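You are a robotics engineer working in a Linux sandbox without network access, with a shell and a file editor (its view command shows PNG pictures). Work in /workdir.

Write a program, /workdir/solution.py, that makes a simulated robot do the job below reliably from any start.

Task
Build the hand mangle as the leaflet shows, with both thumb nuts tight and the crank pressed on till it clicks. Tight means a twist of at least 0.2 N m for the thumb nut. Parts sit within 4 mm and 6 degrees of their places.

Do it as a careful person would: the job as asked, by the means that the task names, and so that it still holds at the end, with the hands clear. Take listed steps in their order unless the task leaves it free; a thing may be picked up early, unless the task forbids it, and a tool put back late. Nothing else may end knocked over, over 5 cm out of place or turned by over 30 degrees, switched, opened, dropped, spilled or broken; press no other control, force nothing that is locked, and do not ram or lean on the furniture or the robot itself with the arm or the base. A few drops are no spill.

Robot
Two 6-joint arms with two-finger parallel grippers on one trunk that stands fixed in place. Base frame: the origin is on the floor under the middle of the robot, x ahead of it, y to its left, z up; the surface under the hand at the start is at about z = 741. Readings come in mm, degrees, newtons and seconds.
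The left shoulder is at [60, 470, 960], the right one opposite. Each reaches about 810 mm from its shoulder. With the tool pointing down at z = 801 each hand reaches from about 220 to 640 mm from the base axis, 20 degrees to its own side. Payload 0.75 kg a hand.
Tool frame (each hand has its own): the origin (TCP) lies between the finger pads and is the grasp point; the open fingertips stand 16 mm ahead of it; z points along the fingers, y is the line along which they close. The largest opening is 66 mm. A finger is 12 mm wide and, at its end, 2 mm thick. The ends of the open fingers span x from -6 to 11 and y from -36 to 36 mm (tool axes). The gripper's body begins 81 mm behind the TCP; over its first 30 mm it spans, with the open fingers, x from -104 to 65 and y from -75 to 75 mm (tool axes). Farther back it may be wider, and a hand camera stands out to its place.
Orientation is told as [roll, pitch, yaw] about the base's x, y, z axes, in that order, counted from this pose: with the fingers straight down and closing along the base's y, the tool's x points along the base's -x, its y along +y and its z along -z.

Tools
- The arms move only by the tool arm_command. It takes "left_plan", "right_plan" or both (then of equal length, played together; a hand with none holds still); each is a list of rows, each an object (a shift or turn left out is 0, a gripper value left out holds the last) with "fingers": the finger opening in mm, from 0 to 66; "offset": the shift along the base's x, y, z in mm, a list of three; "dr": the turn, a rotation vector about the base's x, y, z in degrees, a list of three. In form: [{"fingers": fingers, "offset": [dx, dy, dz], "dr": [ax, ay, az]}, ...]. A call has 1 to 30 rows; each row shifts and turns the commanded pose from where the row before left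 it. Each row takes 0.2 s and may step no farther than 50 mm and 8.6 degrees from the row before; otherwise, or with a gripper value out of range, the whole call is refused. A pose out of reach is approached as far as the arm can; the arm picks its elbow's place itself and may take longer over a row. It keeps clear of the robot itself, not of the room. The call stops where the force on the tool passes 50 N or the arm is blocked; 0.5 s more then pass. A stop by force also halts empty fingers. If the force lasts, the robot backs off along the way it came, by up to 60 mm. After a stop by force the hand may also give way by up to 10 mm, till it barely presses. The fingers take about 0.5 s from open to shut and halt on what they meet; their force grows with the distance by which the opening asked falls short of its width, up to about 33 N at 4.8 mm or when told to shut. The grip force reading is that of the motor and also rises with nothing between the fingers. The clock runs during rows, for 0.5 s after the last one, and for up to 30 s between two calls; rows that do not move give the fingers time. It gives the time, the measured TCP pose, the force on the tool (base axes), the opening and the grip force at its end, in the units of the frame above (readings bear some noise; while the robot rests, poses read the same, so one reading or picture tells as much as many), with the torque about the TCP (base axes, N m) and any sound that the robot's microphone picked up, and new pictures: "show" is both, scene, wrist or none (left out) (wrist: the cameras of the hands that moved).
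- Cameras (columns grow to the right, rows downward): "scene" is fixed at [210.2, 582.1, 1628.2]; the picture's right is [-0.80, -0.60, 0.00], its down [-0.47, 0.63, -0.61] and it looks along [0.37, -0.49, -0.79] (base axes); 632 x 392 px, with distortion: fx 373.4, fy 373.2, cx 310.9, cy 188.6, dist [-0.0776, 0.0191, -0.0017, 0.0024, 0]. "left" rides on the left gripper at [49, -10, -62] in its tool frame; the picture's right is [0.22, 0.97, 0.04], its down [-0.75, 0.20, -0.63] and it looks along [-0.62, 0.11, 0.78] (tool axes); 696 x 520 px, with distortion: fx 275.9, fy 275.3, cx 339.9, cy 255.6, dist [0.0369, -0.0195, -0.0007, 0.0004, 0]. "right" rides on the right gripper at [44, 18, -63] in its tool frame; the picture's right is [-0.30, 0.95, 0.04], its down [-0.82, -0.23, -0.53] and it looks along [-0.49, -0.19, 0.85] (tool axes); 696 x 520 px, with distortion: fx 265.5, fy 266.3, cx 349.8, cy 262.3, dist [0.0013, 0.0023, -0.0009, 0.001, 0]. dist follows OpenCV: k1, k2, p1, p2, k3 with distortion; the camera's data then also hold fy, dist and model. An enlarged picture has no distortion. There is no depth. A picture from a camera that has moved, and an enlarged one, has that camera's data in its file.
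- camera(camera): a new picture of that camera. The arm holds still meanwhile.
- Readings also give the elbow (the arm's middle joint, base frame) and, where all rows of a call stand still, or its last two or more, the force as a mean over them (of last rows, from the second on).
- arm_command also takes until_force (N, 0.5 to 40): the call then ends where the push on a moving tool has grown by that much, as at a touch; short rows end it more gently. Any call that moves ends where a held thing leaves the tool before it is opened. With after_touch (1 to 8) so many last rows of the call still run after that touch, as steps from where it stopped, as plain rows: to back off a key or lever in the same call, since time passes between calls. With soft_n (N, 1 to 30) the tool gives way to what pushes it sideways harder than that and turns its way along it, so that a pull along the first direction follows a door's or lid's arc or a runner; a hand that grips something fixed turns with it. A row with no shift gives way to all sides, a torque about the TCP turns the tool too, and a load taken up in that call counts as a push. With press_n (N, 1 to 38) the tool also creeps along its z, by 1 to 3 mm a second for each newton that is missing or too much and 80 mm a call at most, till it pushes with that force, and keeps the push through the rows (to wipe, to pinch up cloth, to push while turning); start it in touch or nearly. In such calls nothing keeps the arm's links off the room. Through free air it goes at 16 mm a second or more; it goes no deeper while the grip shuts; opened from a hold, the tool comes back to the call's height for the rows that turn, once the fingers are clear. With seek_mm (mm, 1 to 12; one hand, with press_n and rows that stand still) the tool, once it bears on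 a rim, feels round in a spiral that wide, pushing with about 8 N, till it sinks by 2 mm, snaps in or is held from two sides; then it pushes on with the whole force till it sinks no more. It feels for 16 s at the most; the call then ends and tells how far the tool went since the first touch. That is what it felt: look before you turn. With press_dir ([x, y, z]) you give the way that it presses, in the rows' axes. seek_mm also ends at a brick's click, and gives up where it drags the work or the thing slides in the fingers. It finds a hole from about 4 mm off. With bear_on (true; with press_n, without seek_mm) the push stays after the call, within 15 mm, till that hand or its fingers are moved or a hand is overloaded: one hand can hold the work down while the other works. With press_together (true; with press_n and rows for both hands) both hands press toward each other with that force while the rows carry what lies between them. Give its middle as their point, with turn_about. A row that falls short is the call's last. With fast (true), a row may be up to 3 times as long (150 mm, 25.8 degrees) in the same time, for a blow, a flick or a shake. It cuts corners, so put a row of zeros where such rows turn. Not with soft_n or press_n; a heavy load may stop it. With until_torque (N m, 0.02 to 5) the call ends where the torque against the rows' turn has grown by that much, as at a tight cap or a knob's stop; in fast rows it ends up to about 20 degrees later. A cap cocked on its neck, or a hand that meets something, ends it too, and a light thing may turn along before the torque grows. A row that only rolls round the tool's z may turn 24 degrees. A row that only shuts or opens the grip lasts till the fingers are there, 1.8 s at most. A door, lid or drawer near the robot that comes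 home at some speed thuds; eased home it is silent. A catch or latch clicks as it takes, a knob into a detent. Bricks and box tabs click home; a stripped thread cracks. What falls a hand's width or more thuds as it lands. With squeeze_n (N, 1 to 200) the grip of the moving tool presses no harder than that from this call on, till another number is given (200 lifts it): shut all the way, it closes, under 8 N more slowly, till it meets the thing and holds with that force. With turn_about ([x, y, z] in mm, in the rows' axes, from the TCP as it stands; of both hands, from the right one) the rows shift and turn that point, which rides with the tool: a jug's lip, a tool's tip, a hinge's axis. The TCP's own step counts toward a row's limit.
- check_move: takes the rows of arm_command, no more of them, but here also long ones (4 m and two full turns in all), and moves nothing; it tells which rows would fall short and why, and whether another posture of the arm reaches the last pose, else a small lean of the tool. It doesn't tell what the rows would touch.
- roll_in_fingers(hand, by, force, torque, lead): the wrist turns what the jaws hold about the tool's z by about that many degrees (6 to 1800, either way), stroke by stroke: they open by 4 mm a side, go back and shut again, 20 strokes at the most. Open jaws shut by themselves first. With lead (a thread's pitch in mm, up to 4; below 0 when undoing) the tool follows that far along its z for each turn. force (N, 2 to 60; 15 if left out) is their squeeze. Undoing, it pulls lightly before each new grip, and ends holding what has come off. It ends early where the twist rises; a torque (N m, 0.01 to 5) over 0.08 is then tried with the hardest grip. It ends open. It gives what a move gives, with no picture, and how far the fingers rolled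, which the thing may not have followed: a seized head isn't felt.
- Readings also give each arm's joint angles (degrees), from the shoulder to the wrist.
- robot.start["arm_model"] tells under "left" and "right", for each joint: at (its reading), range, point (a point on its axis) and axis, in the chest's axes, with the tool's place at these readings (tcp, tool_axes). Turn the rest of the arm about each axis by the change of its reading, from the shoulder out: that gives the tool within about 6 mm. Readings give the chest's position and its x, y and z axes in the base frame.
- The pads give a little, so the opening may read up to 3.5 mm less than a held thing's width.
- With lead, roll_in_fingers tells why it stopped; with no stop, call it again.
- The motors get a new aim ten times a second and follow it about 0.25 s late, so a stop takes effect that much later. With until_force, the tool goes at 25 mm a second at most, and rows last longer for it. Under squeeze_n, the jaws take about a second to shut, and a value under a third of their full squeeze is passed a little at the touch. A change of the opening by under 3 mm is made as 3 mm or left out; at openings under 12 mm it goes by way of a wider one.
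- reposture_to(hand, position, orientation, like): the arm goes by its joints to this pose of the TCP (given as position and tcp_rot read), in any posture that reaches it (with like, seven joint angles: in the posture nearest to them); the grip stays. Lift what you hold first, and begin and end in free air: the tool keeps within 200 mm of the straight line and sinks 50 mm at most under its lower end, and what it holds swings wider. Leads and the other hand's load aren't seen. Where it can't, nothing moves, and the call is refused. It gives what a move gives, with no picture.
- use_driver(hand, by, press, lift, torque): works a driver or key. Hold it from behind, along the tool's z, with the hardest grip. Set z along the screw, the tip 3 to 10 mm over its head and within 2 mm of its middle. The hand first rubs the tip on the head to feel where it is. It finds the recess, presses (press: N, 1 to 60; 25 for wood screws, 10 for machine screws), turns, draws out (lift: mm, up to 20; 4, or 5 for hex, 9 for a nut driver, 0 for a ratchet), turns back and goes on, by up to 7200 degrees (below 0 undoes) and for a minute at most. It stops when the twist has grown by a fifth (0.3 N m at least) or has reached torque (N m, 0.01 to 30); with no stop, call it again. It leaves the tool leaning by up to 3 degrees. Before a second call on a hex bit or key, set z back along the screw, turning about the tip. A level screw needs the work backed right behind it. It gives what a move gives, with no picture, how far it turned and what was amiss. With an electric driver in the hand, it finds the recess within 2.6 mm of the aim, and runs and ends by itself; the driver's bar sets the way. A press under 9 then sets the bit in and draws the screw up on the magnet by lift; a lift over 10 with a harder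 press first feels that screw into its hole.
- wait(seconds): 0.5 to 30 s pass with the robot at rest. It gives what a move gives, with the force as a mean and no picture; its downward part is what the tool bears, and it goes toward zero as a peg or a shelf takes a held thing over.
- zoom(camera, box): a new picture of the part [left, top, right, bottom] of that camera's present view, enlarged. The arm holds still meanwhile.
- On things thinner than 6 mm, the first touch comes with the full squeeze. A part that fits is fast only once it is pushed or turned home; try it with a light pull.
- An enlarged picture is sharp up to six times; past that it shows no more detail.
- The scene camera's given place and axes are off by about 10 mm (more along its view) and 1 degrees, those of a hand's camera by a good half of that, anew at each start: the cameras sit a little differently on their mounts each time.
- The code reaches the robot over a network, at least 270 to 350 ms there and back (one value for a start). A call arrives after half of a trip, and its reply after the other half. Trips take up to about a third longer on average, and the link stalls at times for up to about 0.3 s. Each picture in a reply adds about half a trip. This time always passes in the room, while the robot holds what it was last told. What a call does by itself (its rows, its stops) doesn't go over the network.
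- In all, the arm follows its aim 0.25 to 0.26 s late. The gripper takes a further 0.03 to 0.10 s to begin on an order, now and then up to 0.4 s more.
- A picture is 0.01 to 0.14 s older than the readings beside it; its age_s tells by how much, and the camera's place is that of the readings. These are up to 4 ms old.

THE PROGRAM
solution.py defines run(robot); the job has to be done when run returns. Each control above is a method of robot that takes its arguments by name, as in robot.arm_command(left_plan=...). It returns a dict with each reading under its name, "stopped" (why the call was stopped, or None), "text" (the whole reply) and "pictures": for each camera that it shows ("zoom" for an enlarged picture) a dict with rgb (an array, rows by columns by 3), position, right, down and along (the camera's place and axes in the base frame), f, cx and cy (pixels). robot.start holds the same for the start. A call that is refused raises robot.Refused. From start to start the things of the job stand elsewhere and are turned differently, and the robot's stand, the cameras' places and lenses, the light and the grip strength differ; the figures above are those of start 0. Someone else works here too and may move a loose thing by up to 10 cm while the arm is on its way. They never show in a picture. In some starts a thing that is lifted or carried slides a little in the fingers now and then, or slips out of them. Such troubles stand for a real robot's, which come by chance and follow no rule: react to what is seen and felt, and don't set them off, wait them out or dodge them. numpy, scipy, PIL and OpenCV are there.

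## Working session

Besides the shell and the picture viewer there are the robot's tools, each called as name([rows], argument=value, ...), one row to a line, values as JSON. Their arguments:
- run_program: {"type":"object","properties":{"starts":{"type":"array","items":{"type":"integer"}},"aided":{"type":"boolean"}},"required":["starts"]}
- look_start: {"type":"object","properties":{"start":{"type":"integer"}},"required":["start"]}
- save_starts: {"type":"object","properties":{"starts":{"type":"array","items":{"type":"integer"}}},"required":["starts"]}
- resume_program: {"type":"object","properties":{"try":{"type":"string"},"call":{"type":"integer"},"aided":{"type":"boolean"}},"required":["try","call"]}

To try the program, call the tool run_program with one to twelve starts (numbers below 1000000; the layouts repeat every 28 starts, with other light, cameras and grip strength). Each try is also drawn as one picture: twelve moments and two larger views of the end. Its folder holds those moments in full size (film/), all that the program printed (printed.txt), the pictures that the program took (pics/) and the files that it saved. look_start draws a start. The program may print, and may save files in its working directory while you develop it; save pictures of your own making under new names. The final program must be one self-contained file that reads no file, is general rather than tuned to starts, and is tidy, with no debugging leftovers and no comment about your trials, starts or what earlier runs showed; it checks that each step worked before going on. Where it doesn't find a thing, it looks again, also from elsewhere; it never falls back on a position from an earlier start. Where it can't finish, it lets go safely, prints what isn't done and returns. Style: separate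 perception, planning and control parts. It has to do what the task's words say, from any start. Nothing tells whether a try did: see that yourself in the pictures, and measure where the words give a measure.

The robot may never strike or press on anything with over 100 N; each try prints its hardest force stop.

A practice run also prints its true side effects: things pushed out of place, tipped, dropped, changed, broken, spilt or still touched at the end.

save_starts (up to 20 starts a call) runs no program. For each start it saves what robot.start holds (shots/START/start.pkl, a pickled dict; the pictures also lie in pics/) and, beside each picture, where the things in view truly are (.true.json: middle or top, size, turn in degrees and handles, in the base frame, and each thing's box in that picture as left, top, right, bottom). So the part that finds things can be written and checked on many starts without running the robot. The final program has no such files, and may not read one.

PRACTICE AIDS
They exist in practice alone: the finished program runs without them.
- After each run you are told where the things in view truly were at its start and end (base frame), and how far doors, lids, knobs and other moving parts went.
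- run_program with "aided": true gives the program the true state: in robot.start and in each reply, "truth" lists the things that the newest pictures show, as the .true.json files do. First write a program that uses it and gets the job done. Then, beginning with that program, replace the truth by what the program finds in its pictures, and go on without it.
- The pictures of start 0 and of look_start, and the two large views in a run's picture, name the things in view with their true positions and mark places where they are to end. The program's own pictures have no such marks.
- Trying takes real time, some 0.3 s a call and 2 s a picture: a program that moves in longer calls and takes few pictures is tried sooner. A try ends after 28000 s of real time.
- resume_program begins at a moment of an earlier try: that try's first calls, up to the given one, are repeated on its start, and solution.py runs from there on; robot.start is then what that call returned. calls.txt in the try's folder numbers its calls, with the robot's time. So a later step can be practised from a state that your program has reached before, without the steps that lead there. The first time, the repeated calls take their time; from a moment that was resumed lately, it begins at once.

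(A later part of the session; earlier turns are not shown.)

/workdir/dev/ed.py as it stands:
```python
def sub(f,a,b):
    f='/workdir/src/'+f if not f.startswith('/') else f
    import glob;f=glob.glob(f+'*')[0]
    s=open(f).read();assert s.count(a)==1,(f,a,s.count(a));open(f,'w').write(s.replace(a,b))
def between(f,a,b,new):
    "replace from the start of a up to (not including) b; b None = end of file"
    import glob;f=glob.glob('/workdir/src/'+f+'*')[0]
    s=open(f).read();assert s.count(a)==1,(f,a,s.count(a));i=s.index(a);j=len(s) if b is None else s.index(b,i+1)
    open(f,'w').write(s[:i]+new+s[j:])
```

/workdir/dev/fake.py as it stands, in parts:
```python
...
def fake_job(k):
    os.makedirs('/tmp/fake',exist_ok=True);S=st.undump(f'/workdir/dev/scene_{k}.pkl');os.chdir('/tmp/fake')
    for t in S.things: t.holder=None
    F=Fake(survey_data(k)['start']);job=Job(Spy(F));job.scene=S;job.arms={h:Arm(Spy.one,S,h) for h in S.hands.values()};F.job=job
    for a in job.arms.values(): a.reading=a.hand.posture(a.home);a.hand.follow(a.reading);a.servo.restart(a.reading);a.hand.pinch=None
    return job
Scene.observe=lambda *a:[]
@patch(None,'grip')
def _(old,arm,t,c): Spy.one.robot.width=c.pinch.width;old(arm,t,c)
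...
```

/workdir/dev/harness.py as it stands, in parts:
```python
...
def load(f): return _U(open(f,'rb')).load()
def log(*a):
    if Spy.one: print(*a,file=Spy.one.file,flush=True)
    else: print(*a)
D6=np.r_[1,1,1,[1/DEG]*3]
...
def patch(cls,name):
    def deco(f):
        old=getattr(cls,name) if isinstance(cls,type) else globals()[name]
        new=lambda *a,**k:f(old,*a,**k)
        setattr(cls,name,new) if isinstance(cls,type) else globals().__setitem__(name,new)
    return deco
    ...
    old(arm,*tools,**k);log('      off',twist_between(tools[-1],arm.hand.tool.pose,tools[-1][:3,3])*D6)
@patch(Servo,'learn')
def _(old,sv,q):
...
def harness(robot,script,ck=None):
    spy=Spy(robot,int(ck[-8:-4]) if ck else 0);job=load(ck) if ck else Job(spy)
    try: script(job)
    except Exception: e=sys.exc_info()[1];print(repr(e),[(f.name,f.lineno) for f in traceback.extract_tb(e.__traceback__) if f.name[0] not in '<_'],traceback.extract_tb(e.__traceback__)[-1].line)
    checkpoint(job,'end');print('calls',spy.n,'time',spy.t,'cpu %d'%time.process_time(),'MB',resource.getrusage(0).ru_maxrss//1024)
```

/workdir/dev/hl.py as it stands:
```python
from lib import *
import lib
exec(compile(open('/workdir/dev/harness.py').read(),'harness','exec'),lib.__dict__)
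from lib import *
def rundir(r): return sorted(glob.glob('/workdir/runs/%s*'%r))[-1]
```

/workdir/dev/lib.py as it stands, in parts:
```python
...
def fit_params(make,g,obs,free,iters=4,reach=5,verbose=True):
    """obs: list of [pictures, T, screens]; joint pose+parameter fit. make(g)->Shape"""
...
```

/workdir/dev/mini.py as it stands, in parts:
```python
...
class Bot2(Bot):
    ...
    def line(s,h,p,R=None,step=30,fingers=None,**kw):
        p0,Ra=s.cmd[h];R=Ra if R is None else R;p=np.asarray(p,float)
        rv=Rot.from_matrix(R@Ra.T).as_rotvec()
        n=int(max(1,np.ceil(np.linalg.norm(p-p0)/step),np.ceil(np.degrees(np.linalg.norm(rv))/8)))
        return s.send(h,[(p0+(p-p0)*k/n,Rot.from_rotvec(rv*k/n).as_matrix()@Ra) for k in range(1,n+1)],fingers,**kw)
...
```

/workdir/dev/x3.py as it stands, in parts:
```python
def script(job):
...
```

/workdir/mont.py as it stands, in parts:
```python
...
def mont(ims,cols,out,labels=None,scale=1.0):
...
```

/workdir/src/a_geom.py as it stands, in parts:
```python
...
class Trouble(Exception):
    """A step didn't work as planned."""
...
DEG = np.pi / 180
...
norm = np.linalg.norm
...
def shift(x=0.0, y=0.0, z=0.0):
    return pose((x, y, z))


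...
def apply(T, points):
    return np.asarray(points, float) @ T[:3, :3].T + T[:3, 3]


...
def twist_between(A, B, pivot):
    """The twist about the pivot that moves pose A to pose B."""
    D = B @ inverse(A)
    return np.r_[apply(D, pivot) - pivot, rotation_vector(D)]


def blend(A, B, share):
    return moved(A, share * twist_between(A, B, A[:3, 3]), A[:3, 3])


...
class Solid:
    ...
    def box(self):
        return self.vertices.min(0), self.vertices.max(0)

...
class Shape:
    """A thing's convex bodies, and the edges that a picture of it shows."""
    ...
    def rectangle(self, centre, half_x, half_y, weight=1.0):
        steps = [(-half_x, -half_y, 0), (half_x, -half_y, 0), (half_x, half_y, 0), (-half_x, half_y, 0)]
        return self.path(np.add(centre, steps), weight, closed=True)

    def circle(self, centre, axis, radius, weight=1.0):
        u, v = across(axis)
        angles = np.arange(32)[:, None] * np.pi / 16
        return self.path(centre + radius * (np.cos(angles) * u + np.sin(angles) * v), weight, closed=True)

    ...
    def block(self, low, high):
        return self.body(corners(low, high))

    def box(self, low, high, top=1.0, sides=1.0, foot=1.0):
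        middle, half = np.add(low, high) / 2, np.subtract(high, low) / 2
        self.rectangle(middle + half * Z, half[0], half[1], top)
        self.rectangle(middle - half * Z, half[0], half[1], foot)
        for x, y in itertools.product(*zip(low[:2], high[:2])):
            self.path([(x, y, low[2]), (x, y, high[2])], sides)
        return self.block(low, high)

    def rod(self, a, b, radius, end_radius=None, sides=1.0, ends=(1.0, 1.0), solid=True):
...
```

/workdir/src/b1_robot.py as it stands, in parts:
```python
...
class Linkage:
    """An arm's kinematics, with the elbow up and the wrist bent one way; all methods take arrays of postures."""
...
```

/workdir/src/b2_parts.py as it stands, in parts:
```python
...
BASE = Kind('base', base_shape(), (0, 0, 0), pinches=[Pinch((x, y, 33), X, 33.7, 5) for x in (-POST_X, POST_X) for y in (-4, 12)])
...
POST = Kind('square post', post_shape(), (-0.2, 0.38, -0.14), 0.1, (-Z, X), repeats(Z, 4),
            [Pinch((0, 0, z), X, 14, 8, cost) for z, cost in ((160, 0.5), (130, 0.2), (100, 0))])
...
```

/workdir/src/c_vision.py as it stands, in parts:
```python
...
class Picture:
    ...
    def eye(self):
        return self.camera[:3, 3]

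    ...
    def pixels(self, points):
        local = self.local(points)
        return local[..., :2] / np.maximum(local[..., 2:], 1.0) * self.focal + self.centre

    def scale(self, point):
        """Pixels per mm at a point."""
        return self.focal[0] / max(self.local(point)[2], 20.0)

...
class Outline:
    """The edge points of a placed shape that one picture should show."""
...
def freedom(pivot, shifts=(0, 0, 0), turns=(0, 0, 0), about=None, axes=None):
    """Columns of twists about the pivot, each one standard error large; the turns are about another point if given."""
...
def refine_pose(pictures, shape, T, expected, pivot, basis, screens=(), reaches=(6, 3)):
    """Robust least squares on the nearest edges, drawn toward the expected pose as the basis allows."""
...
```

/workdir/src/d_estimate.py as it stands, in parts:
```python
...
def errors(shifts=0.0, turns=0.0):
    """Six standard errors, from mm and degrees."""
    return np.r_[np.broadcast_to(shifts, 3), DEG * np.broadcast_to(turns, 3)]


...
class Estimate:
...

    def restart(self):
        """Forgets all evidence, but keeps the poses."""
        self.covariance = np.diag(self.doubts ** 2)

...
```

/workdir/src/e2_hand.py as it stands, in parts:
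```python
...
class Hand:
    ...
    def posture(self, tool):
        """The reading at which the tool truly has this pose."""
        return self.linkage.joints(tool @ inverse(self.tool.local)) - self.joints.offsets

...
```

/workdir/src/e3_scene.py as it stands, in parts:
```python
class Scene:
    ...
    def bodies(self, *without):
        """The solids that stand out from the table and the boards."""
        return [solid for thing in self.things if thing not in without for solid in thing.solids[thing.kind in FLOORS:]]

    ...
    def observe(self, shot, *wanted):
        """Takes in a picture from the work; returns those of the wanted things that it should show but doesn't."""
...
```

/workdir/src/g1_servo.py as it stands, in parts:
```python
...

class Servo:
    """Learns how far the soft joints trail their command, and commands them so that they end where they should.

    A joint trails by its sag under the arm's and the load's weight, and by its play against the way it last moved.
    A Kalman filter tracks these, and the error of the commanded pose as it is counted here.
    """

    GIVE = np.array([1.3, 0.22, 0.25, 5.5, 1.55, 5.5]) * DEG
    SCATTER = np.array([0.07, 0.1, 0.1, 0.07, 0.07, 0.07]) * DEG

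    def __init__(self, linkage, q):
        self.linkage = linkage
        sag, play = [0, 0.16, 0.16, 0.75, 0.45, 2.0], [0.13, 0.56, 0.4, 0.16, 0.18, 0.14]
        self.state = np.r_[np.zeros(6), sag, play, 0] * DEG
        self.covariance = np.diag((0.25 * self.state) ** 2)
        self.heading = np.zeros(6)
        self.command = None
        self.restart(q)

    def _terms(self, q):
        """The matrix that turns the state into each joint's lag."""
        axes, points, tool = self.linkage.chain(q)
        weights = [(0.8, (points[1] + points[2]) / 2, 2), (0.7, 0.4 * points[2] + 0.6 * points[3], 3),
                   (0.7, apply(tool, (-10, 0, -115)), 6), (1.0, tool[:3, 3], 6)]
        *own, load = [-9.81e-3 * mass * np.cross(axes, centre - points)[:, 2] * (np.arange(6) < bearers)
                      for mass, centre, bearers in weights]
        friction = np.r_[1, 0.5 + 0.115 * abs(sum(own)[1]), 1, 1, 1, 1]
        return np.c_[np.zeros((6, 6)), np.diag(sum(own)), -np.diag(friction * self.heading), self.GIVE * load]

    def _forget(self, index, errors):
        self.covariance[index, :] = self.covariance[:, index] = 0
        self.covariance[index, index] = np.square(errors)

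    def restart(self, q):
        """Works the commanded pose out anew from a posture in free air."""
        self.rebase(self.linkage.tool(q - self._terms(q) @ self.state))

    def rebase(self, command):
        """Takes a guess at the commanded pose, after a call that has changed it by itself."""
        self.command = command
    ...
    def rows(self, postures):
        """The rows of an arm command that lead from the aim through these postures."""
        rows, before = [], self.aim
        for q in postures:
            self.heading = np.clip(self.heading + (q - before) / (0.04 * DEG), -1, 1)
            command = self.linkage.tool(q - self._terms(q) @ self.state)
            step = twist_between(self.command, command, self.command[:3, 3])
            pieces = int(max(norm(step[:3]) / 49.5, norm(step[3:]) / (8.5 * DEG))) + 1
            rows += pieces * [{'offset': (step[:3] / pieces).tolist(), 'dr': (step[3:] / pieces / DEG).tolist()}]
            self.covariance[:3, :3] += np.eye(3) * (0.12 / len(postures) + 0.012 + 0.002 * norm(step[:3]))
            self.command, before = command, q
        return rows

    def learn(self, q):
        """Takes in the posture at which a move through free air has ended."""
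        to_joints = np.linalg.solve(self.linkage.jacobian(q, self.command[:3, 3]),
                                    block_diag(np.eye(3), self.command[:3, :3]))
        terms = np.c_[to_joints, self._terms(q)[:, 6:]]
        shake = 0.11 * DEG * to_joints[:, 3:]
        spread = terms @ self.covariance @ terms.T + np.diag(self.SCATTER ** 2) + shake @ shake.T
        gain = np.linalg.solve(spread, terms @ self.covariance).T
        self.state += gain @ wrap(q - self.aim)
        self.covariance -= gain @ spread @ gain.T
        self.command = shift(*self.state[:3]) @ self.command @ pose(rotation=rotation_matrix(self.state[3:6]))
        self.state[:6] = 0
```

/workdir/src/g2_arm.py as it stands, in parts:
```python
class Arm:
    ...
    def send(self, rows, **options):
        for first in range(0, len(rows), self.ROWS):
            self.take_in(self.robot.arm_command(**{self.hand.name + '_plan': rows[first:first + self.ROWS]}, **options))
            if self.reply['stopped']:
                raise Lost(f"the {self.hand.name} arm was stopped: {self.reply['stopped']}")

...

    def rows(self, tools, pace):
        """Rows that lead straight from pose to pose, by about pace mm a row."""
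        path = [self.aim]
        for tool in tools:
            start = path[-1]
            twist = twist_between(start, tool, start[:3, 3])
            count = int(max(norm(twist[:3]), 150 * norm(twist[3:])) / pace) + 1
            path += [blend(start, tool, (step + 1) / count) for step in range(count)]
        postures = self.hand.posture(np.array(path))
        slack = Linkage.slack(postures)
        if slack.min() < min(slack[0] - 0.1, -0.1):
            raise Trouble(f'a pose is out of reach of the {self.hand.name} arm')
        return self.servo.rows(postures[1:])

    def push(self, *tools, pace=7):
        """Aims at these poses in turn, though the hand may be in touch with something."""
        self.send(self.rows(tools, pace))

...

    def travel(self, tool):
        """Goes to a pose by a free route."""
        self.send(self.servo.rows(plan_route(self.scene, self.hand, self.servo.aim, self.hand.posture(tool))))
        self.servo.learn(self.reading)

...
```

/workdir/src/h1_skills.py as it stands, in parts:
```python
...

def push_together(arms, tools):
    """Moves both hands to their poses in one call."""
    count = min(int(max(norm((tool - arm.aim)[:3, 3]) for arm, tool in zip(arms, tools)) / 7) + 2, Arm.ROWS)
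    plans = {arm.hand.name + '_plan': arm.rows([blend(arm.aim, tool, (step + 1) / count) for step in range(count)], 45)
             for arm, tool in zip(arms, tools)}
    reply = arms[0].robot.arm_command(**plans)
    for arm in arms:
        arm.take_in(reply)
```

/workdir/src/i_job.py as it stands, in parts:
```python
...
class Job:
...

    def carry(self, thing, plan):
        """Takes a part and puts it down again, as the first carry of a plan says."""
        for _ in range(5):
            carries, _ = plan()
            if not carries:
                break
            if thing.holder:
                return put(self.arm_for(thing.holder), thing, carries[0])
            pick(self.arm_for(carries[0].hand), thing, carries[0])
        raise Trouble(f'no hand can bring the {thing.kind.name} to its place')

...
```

```bash
cd /workdir/dev; python - <<'E'
from ed import *
between('g1','class Servo','    def _terms','''class Servo:
    """Learns how far the soft joints trail their command, and commands them so that they end where they should.

    A joint trails by its sag under the arm's and the load's weight, by its play against the way it last moved, and by
    a rest that holds till it turns back. A Kalman filter tracks these, and the error of the command as it is counted here.
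    """

    GIVE = np.array([1.3, 0.22, 0.25, 5.5, 1.55, 5.5]) * DEG
    SCATTER = np.array([0.07, 0.16, 0.16, 0.08, 0.1, 0.08]) * DEG
    REST = np.arange(18, 24)

    def __init__(self, linkage, q):
        self.linkage = linkage
        sag, play = [0, 0.16, 0.16, 0.75, 0.45, 2.0], [0.11, 0.58, 0.42, 0.17, 0.2, 0.16]
        self.state = np.r_[np.zeros(6), sag, play, np.zeros(7)] * DEG
        self.covariance = np.diag((0.25 * self.state) ** 2)
        self.heading = np.zeros(6)
        self.command = None
        self.restart(q)

''')
sub('g1',"-np.diag(friction * self.heading), self.GIVE","-np.diag(friction * self.heading), np.eye(6), self.GIVE")
between('g1','    def restart(','    def carry','''    def restart(self, q):
        """Works the commanded pose out anew from a posture, after a call that has changed it by itself."""
        self.command = self.linkage.tool(q - self._terms(q) @ self.state)
        self._forget(np.arange(6), errors(5, 0.8))

''')
sub('g1',"def _forget(self, index, errors):","def _forget(self, index, doubts):")
sub('g1',"np.square(errors)","np.square(doubts)")
sub('g1','''            self.heading = np.clip(self.heading + (q - before) / (0.04 * DEG), -1, 1)
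''','''            turned = ((q - before) * self.heading <= 0) & (np.abs(q - before) > 0.06 * DEG)
            self.heading = np.where(turned, np.sign(q - before), self.heading)
            q = np.where((q - before) * self.heading > 0, q, before)
            self._fade(~turned * np.exp(-norm(q - before) / (25 * DEG)))
''')
sub('g1','''    def restart(''','''    def _fade(self, keep):
        self.state[self.REST] *= keep
        self.covariance[self.REST] *= keep[:, None]
        self.covariance[:, self.REST] *= keep
        self.covariance[self.REST, self.REST] += (1 - keep ** 2) * self.SCATTER ** 2

    def restart(''')
sub('g1',"(0.12 / len(postures) + 0.012 + 0.002 * norm(step[:3]))","(0.012 + 0.002 * norm(step[:3]))\n            self.covariance[3:6, 3:6] += np.eye(3) * (0.03 * DEG) ** 2")
sub('g1','''        shake = 0.11 * DEG * to_joints[:, 3:]
        spread = terms @ self.covariance @ terms.T + np.diag(self.SCATTER ** 2) + shake @ shake.T
''','''        noise = to_joints * errors(0.33, 0.12)
        spread = terms @ self.covariance @ terms.T + noise @ noise.T
''')
between('g2','    def rows(','    def push','''    def line(self, tools, pace):
        """Postures that lead straight from pose to pose, by about pace mm each."""
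        path = [self.aim]
        for tool in tools:
            start = path[-1]
            twist = twist_between(start, tool, start[:3, 3])
            count = int(max(norm(twist[:3]), 150 * norm(twist[3:])) / pace) + 1
            path += [blend(start, tool, (step + 1) / count) for step in range(count)]
        postures = self.hand.posture(np.array(path))
        slack = Linkage.slack(postures)
        if slack.min() < min(slack[0] - 0.1, -0.1):
            raise Trouble(f'a pose is out of reach of the {self.hand.name} arm')
        return postures[1:]

''')
sub('g2',"self.send(self.rows(tools, pace))","self.send(self.servo.rows(self.line(tools, pace)))")
sub('g2','''    def travel(''','''    def run_up(self, tool, onward):
        """Comes to a pose with each joint already moving as it will onward, so that its play is taken up."""
        *postures, last = self.line([shift(*-4 * onward) @ tool], 8)
        end = self.hand.posture(tool)
        back = last - 0.35 * DEG * np.sign(end - last)
        self.send(self.servo.rows([*postures, back, *np.linspace(back, end, 4)]))
        self.servo.learn(self.reading)

    def travel(''')
sub('h1',"arm.rows([blend(arm.aim, tool, (step + 1) / count) for step in range(count)], 45)","arm.servo.rows(arm.line([blend(arm.aim, tool, (step + 1) / count) for step in range(count)], 45))")
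sub('/workdir/dev/harness.py',"@patch(Servo,'learn')","""@patch(Arm,'run_up')
def _(old,arm,T,o):
    old(arm,T,o);log('      offR',twist_between(T,arm.hand.tool.pose,T[:3,3])*D6)
@patch(Servo,'learn')""")
sub('/workdir/dev/harness.py',"    try: script(job)","""    for a in job.arms.values():
        if len(a.servo.state)<25:
            i=[18]*6;a.servo.state=np.insert(a.servo.state,i,0);a.servo.covariance=np.insert(np.insert(a.servo.covariance,i,0,0),i,0,1)
    try: script(job)""")
E
cat > zm.py <<'E'
from hl import *
def crop(shot,items,c,half,size=450,scr=()):
    sc=size/(2*half);M=np.array([[sc,0,size/2-sc*c[0]],[0,sc,size/2-sc*c[1]]]);im=cv2.warpAffine(shot.rgb,M,(size,size),flags=cv2.INTER_CUBIC)
    for sh,T in items:
        for x,y in np.rint((Outline(shot,sh,T,scr,2000).pixels-c)*sc+size/2).astype(int):
            if 0<=x<size-1 and 0<=y<size-1: im[y:y+2,x:x+2]=(0,255,255)
    return im
def look(run,n,obs=True):
    S,shot,w=load(rundir(run)+'/look_%04d.pkl'%n)
    if obs: S.observe(shot,*w)
    return S,shot,w
def at(run,n,p,mm,over=True,size=450):
    S,shot,w=look(run,n);t=w[0];P=apply(t.pose,p)
    return crop(shot,[(t.kind.shape,t.pose)]*over,shot.pixels(P),mm*shot.scale(P),size,S.bodies(t))
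E
python - >/dev/null <<'E'
from zm import *
mont([at('020',201,(0,0,180),20),at('020',212,(0,0,180),20),at('020',230,(0,0,180),16),at('020',217,(0,0,180),16),at('020',230,(0,0,0),30),at('020',238,(0,0,0),30),at('020',224,(0,0,0),40),at('020',192,(0,0,180),20)],4,'../m.png')
E
```

```text
(no output)
```

View /workdir/m.png

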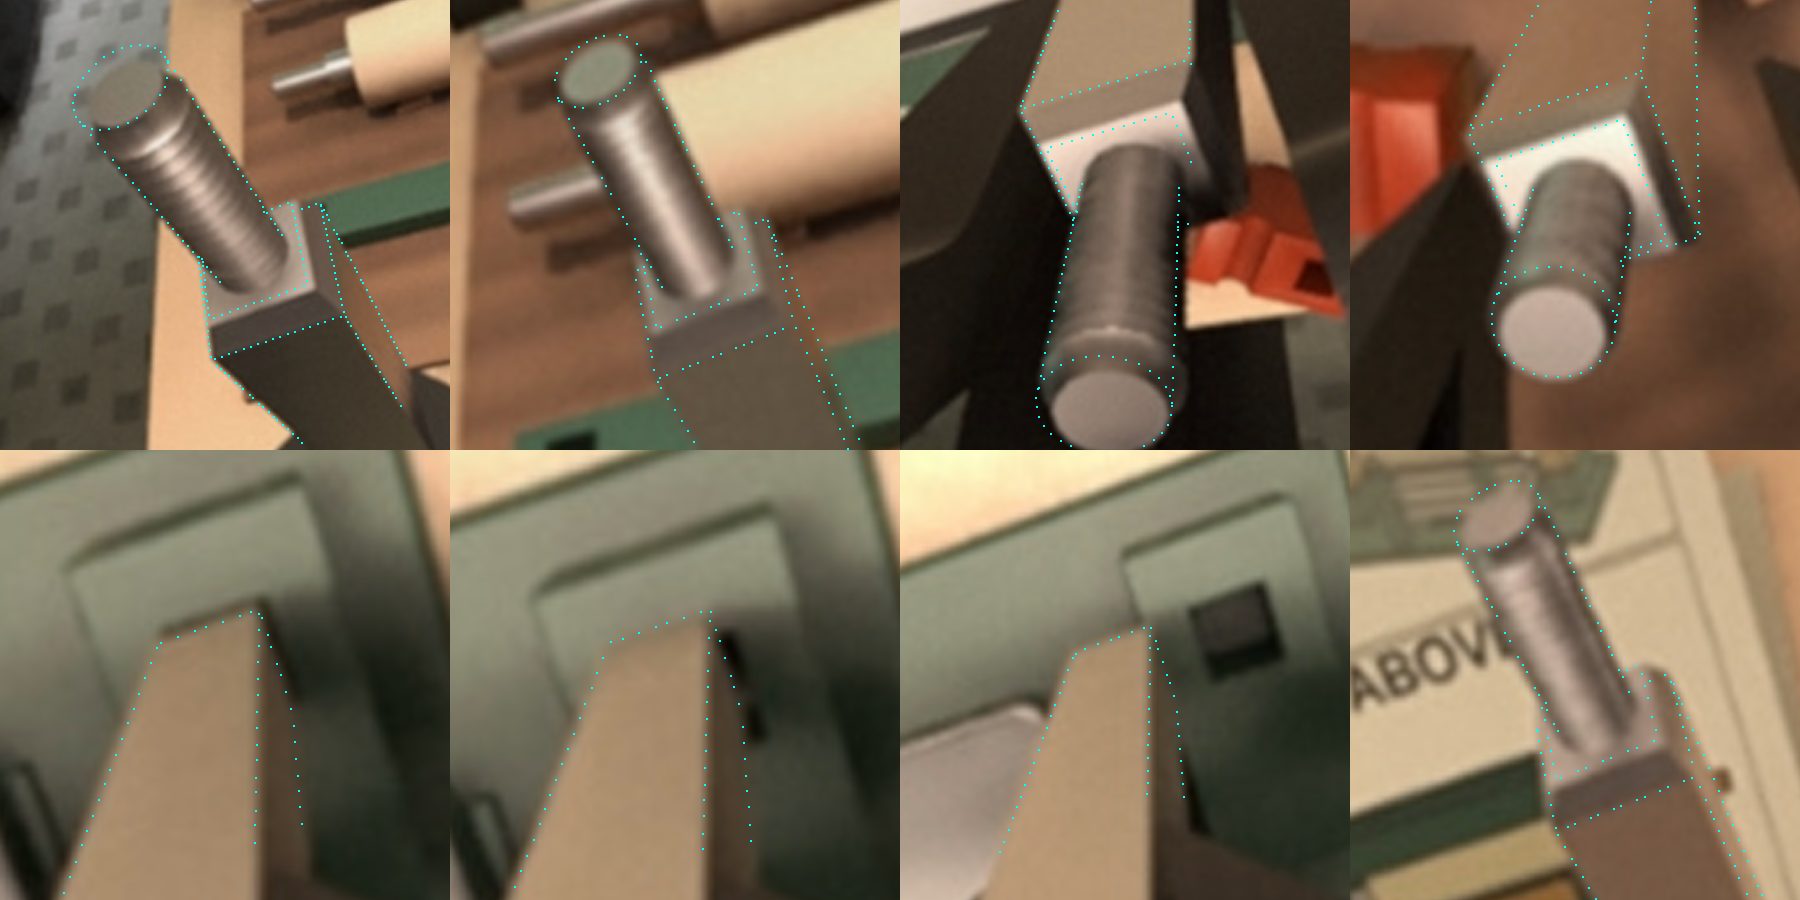

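```bash
cd /workdir/dev; cat > fp.py <<'E'
from zm import *
import io,contextlib
def gather(runs,kind,maxd=200,every=1):
    obs=[];last=None
    for run in runs:
        for f in sorted(glob.glob(rundir(run)+'/look_*.pkl'))[::every]:
            S,shot,w=load(f)
            if not any(t.kind is kind for t in w): continue
            if kind is not BASE and w[0].holder and last==(run,S.things.index(w[0])): continue
            last=(run,S.things.index(w[0])) if w[0].holder else None
            with contextlib.redirect_stdout(io.StringIO()): S.observe(shot,*w)
            for t in w:
                if t.kind is kind and norm(t.skin-shot.eye,axis=1).min()<maxd: obs.append([[shot],t.pose,S.bodies(t)])
    return obs
def matches(sh,obs):
    return [int(100*refine_pose(p,sh,T,T,T[:3,3],freedom(T[:3,3],2,2),s).match) for p,T,s in obs]
E
python - <<'E'
from fp import *
def make(g):
    s=Shape().box((-7,-7,g['f']),(7,7,g['a'])).rectangle((0,0,g['b']),g['w'],g['w']).block((-5.2,-5.2,0),(5.2,5.2,174))
    return s.rod((0,0,175),(0,0,192),g['r'],ends=(0,0)).circle((0,0,195),Z,g['t'],2)
obs=gather(['020'],POST);print(matches(POST.shape,obs))
g=dict(f=2.,a=171.5,b=174.5,w=5.5,r=3.75,t=3.1)
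for r in(5,3,3): g=fit_params(make,g,obs,list(g),3,r)
print(matches(make(g),obs))
ims=[]
for (s,),T,scr in obs[:8]:
    P=apply(T,(0,0,180));ims.append(crop(s,[(make(g),T)],s.pixels(P),20*s.scale(P),350,scr))
mont(ims,4,'../m.png')
E
```

```text
[69, 71, 69, 61, 57, 55, 58]
{'f': (6.72, 1.63), 'a': (171.97, 0.11), 'b': (175.12, 0.1), 'w': (5.66, 0.04), 'r': (3.99, 0.03), 't': (3.05, 0.03)}
{'f': (7.89, 1.64), 'a': (171.88, 0.11), 'b': (175.06, 0.1), 'w': (5.65, 0.04), 'r': (3.99, 0.03), 't': (3.03, 0.03)}
{'f': (8.55, 1.64), 'a': (171.89, 0.11), 'b': (175.07, 0.1), 'w': (5.64, 0.04), 'r': (4.0, 0.03), 't': (3.03, 0.03)}
[77, 83, 87, 74, 69, 78, 81]
```

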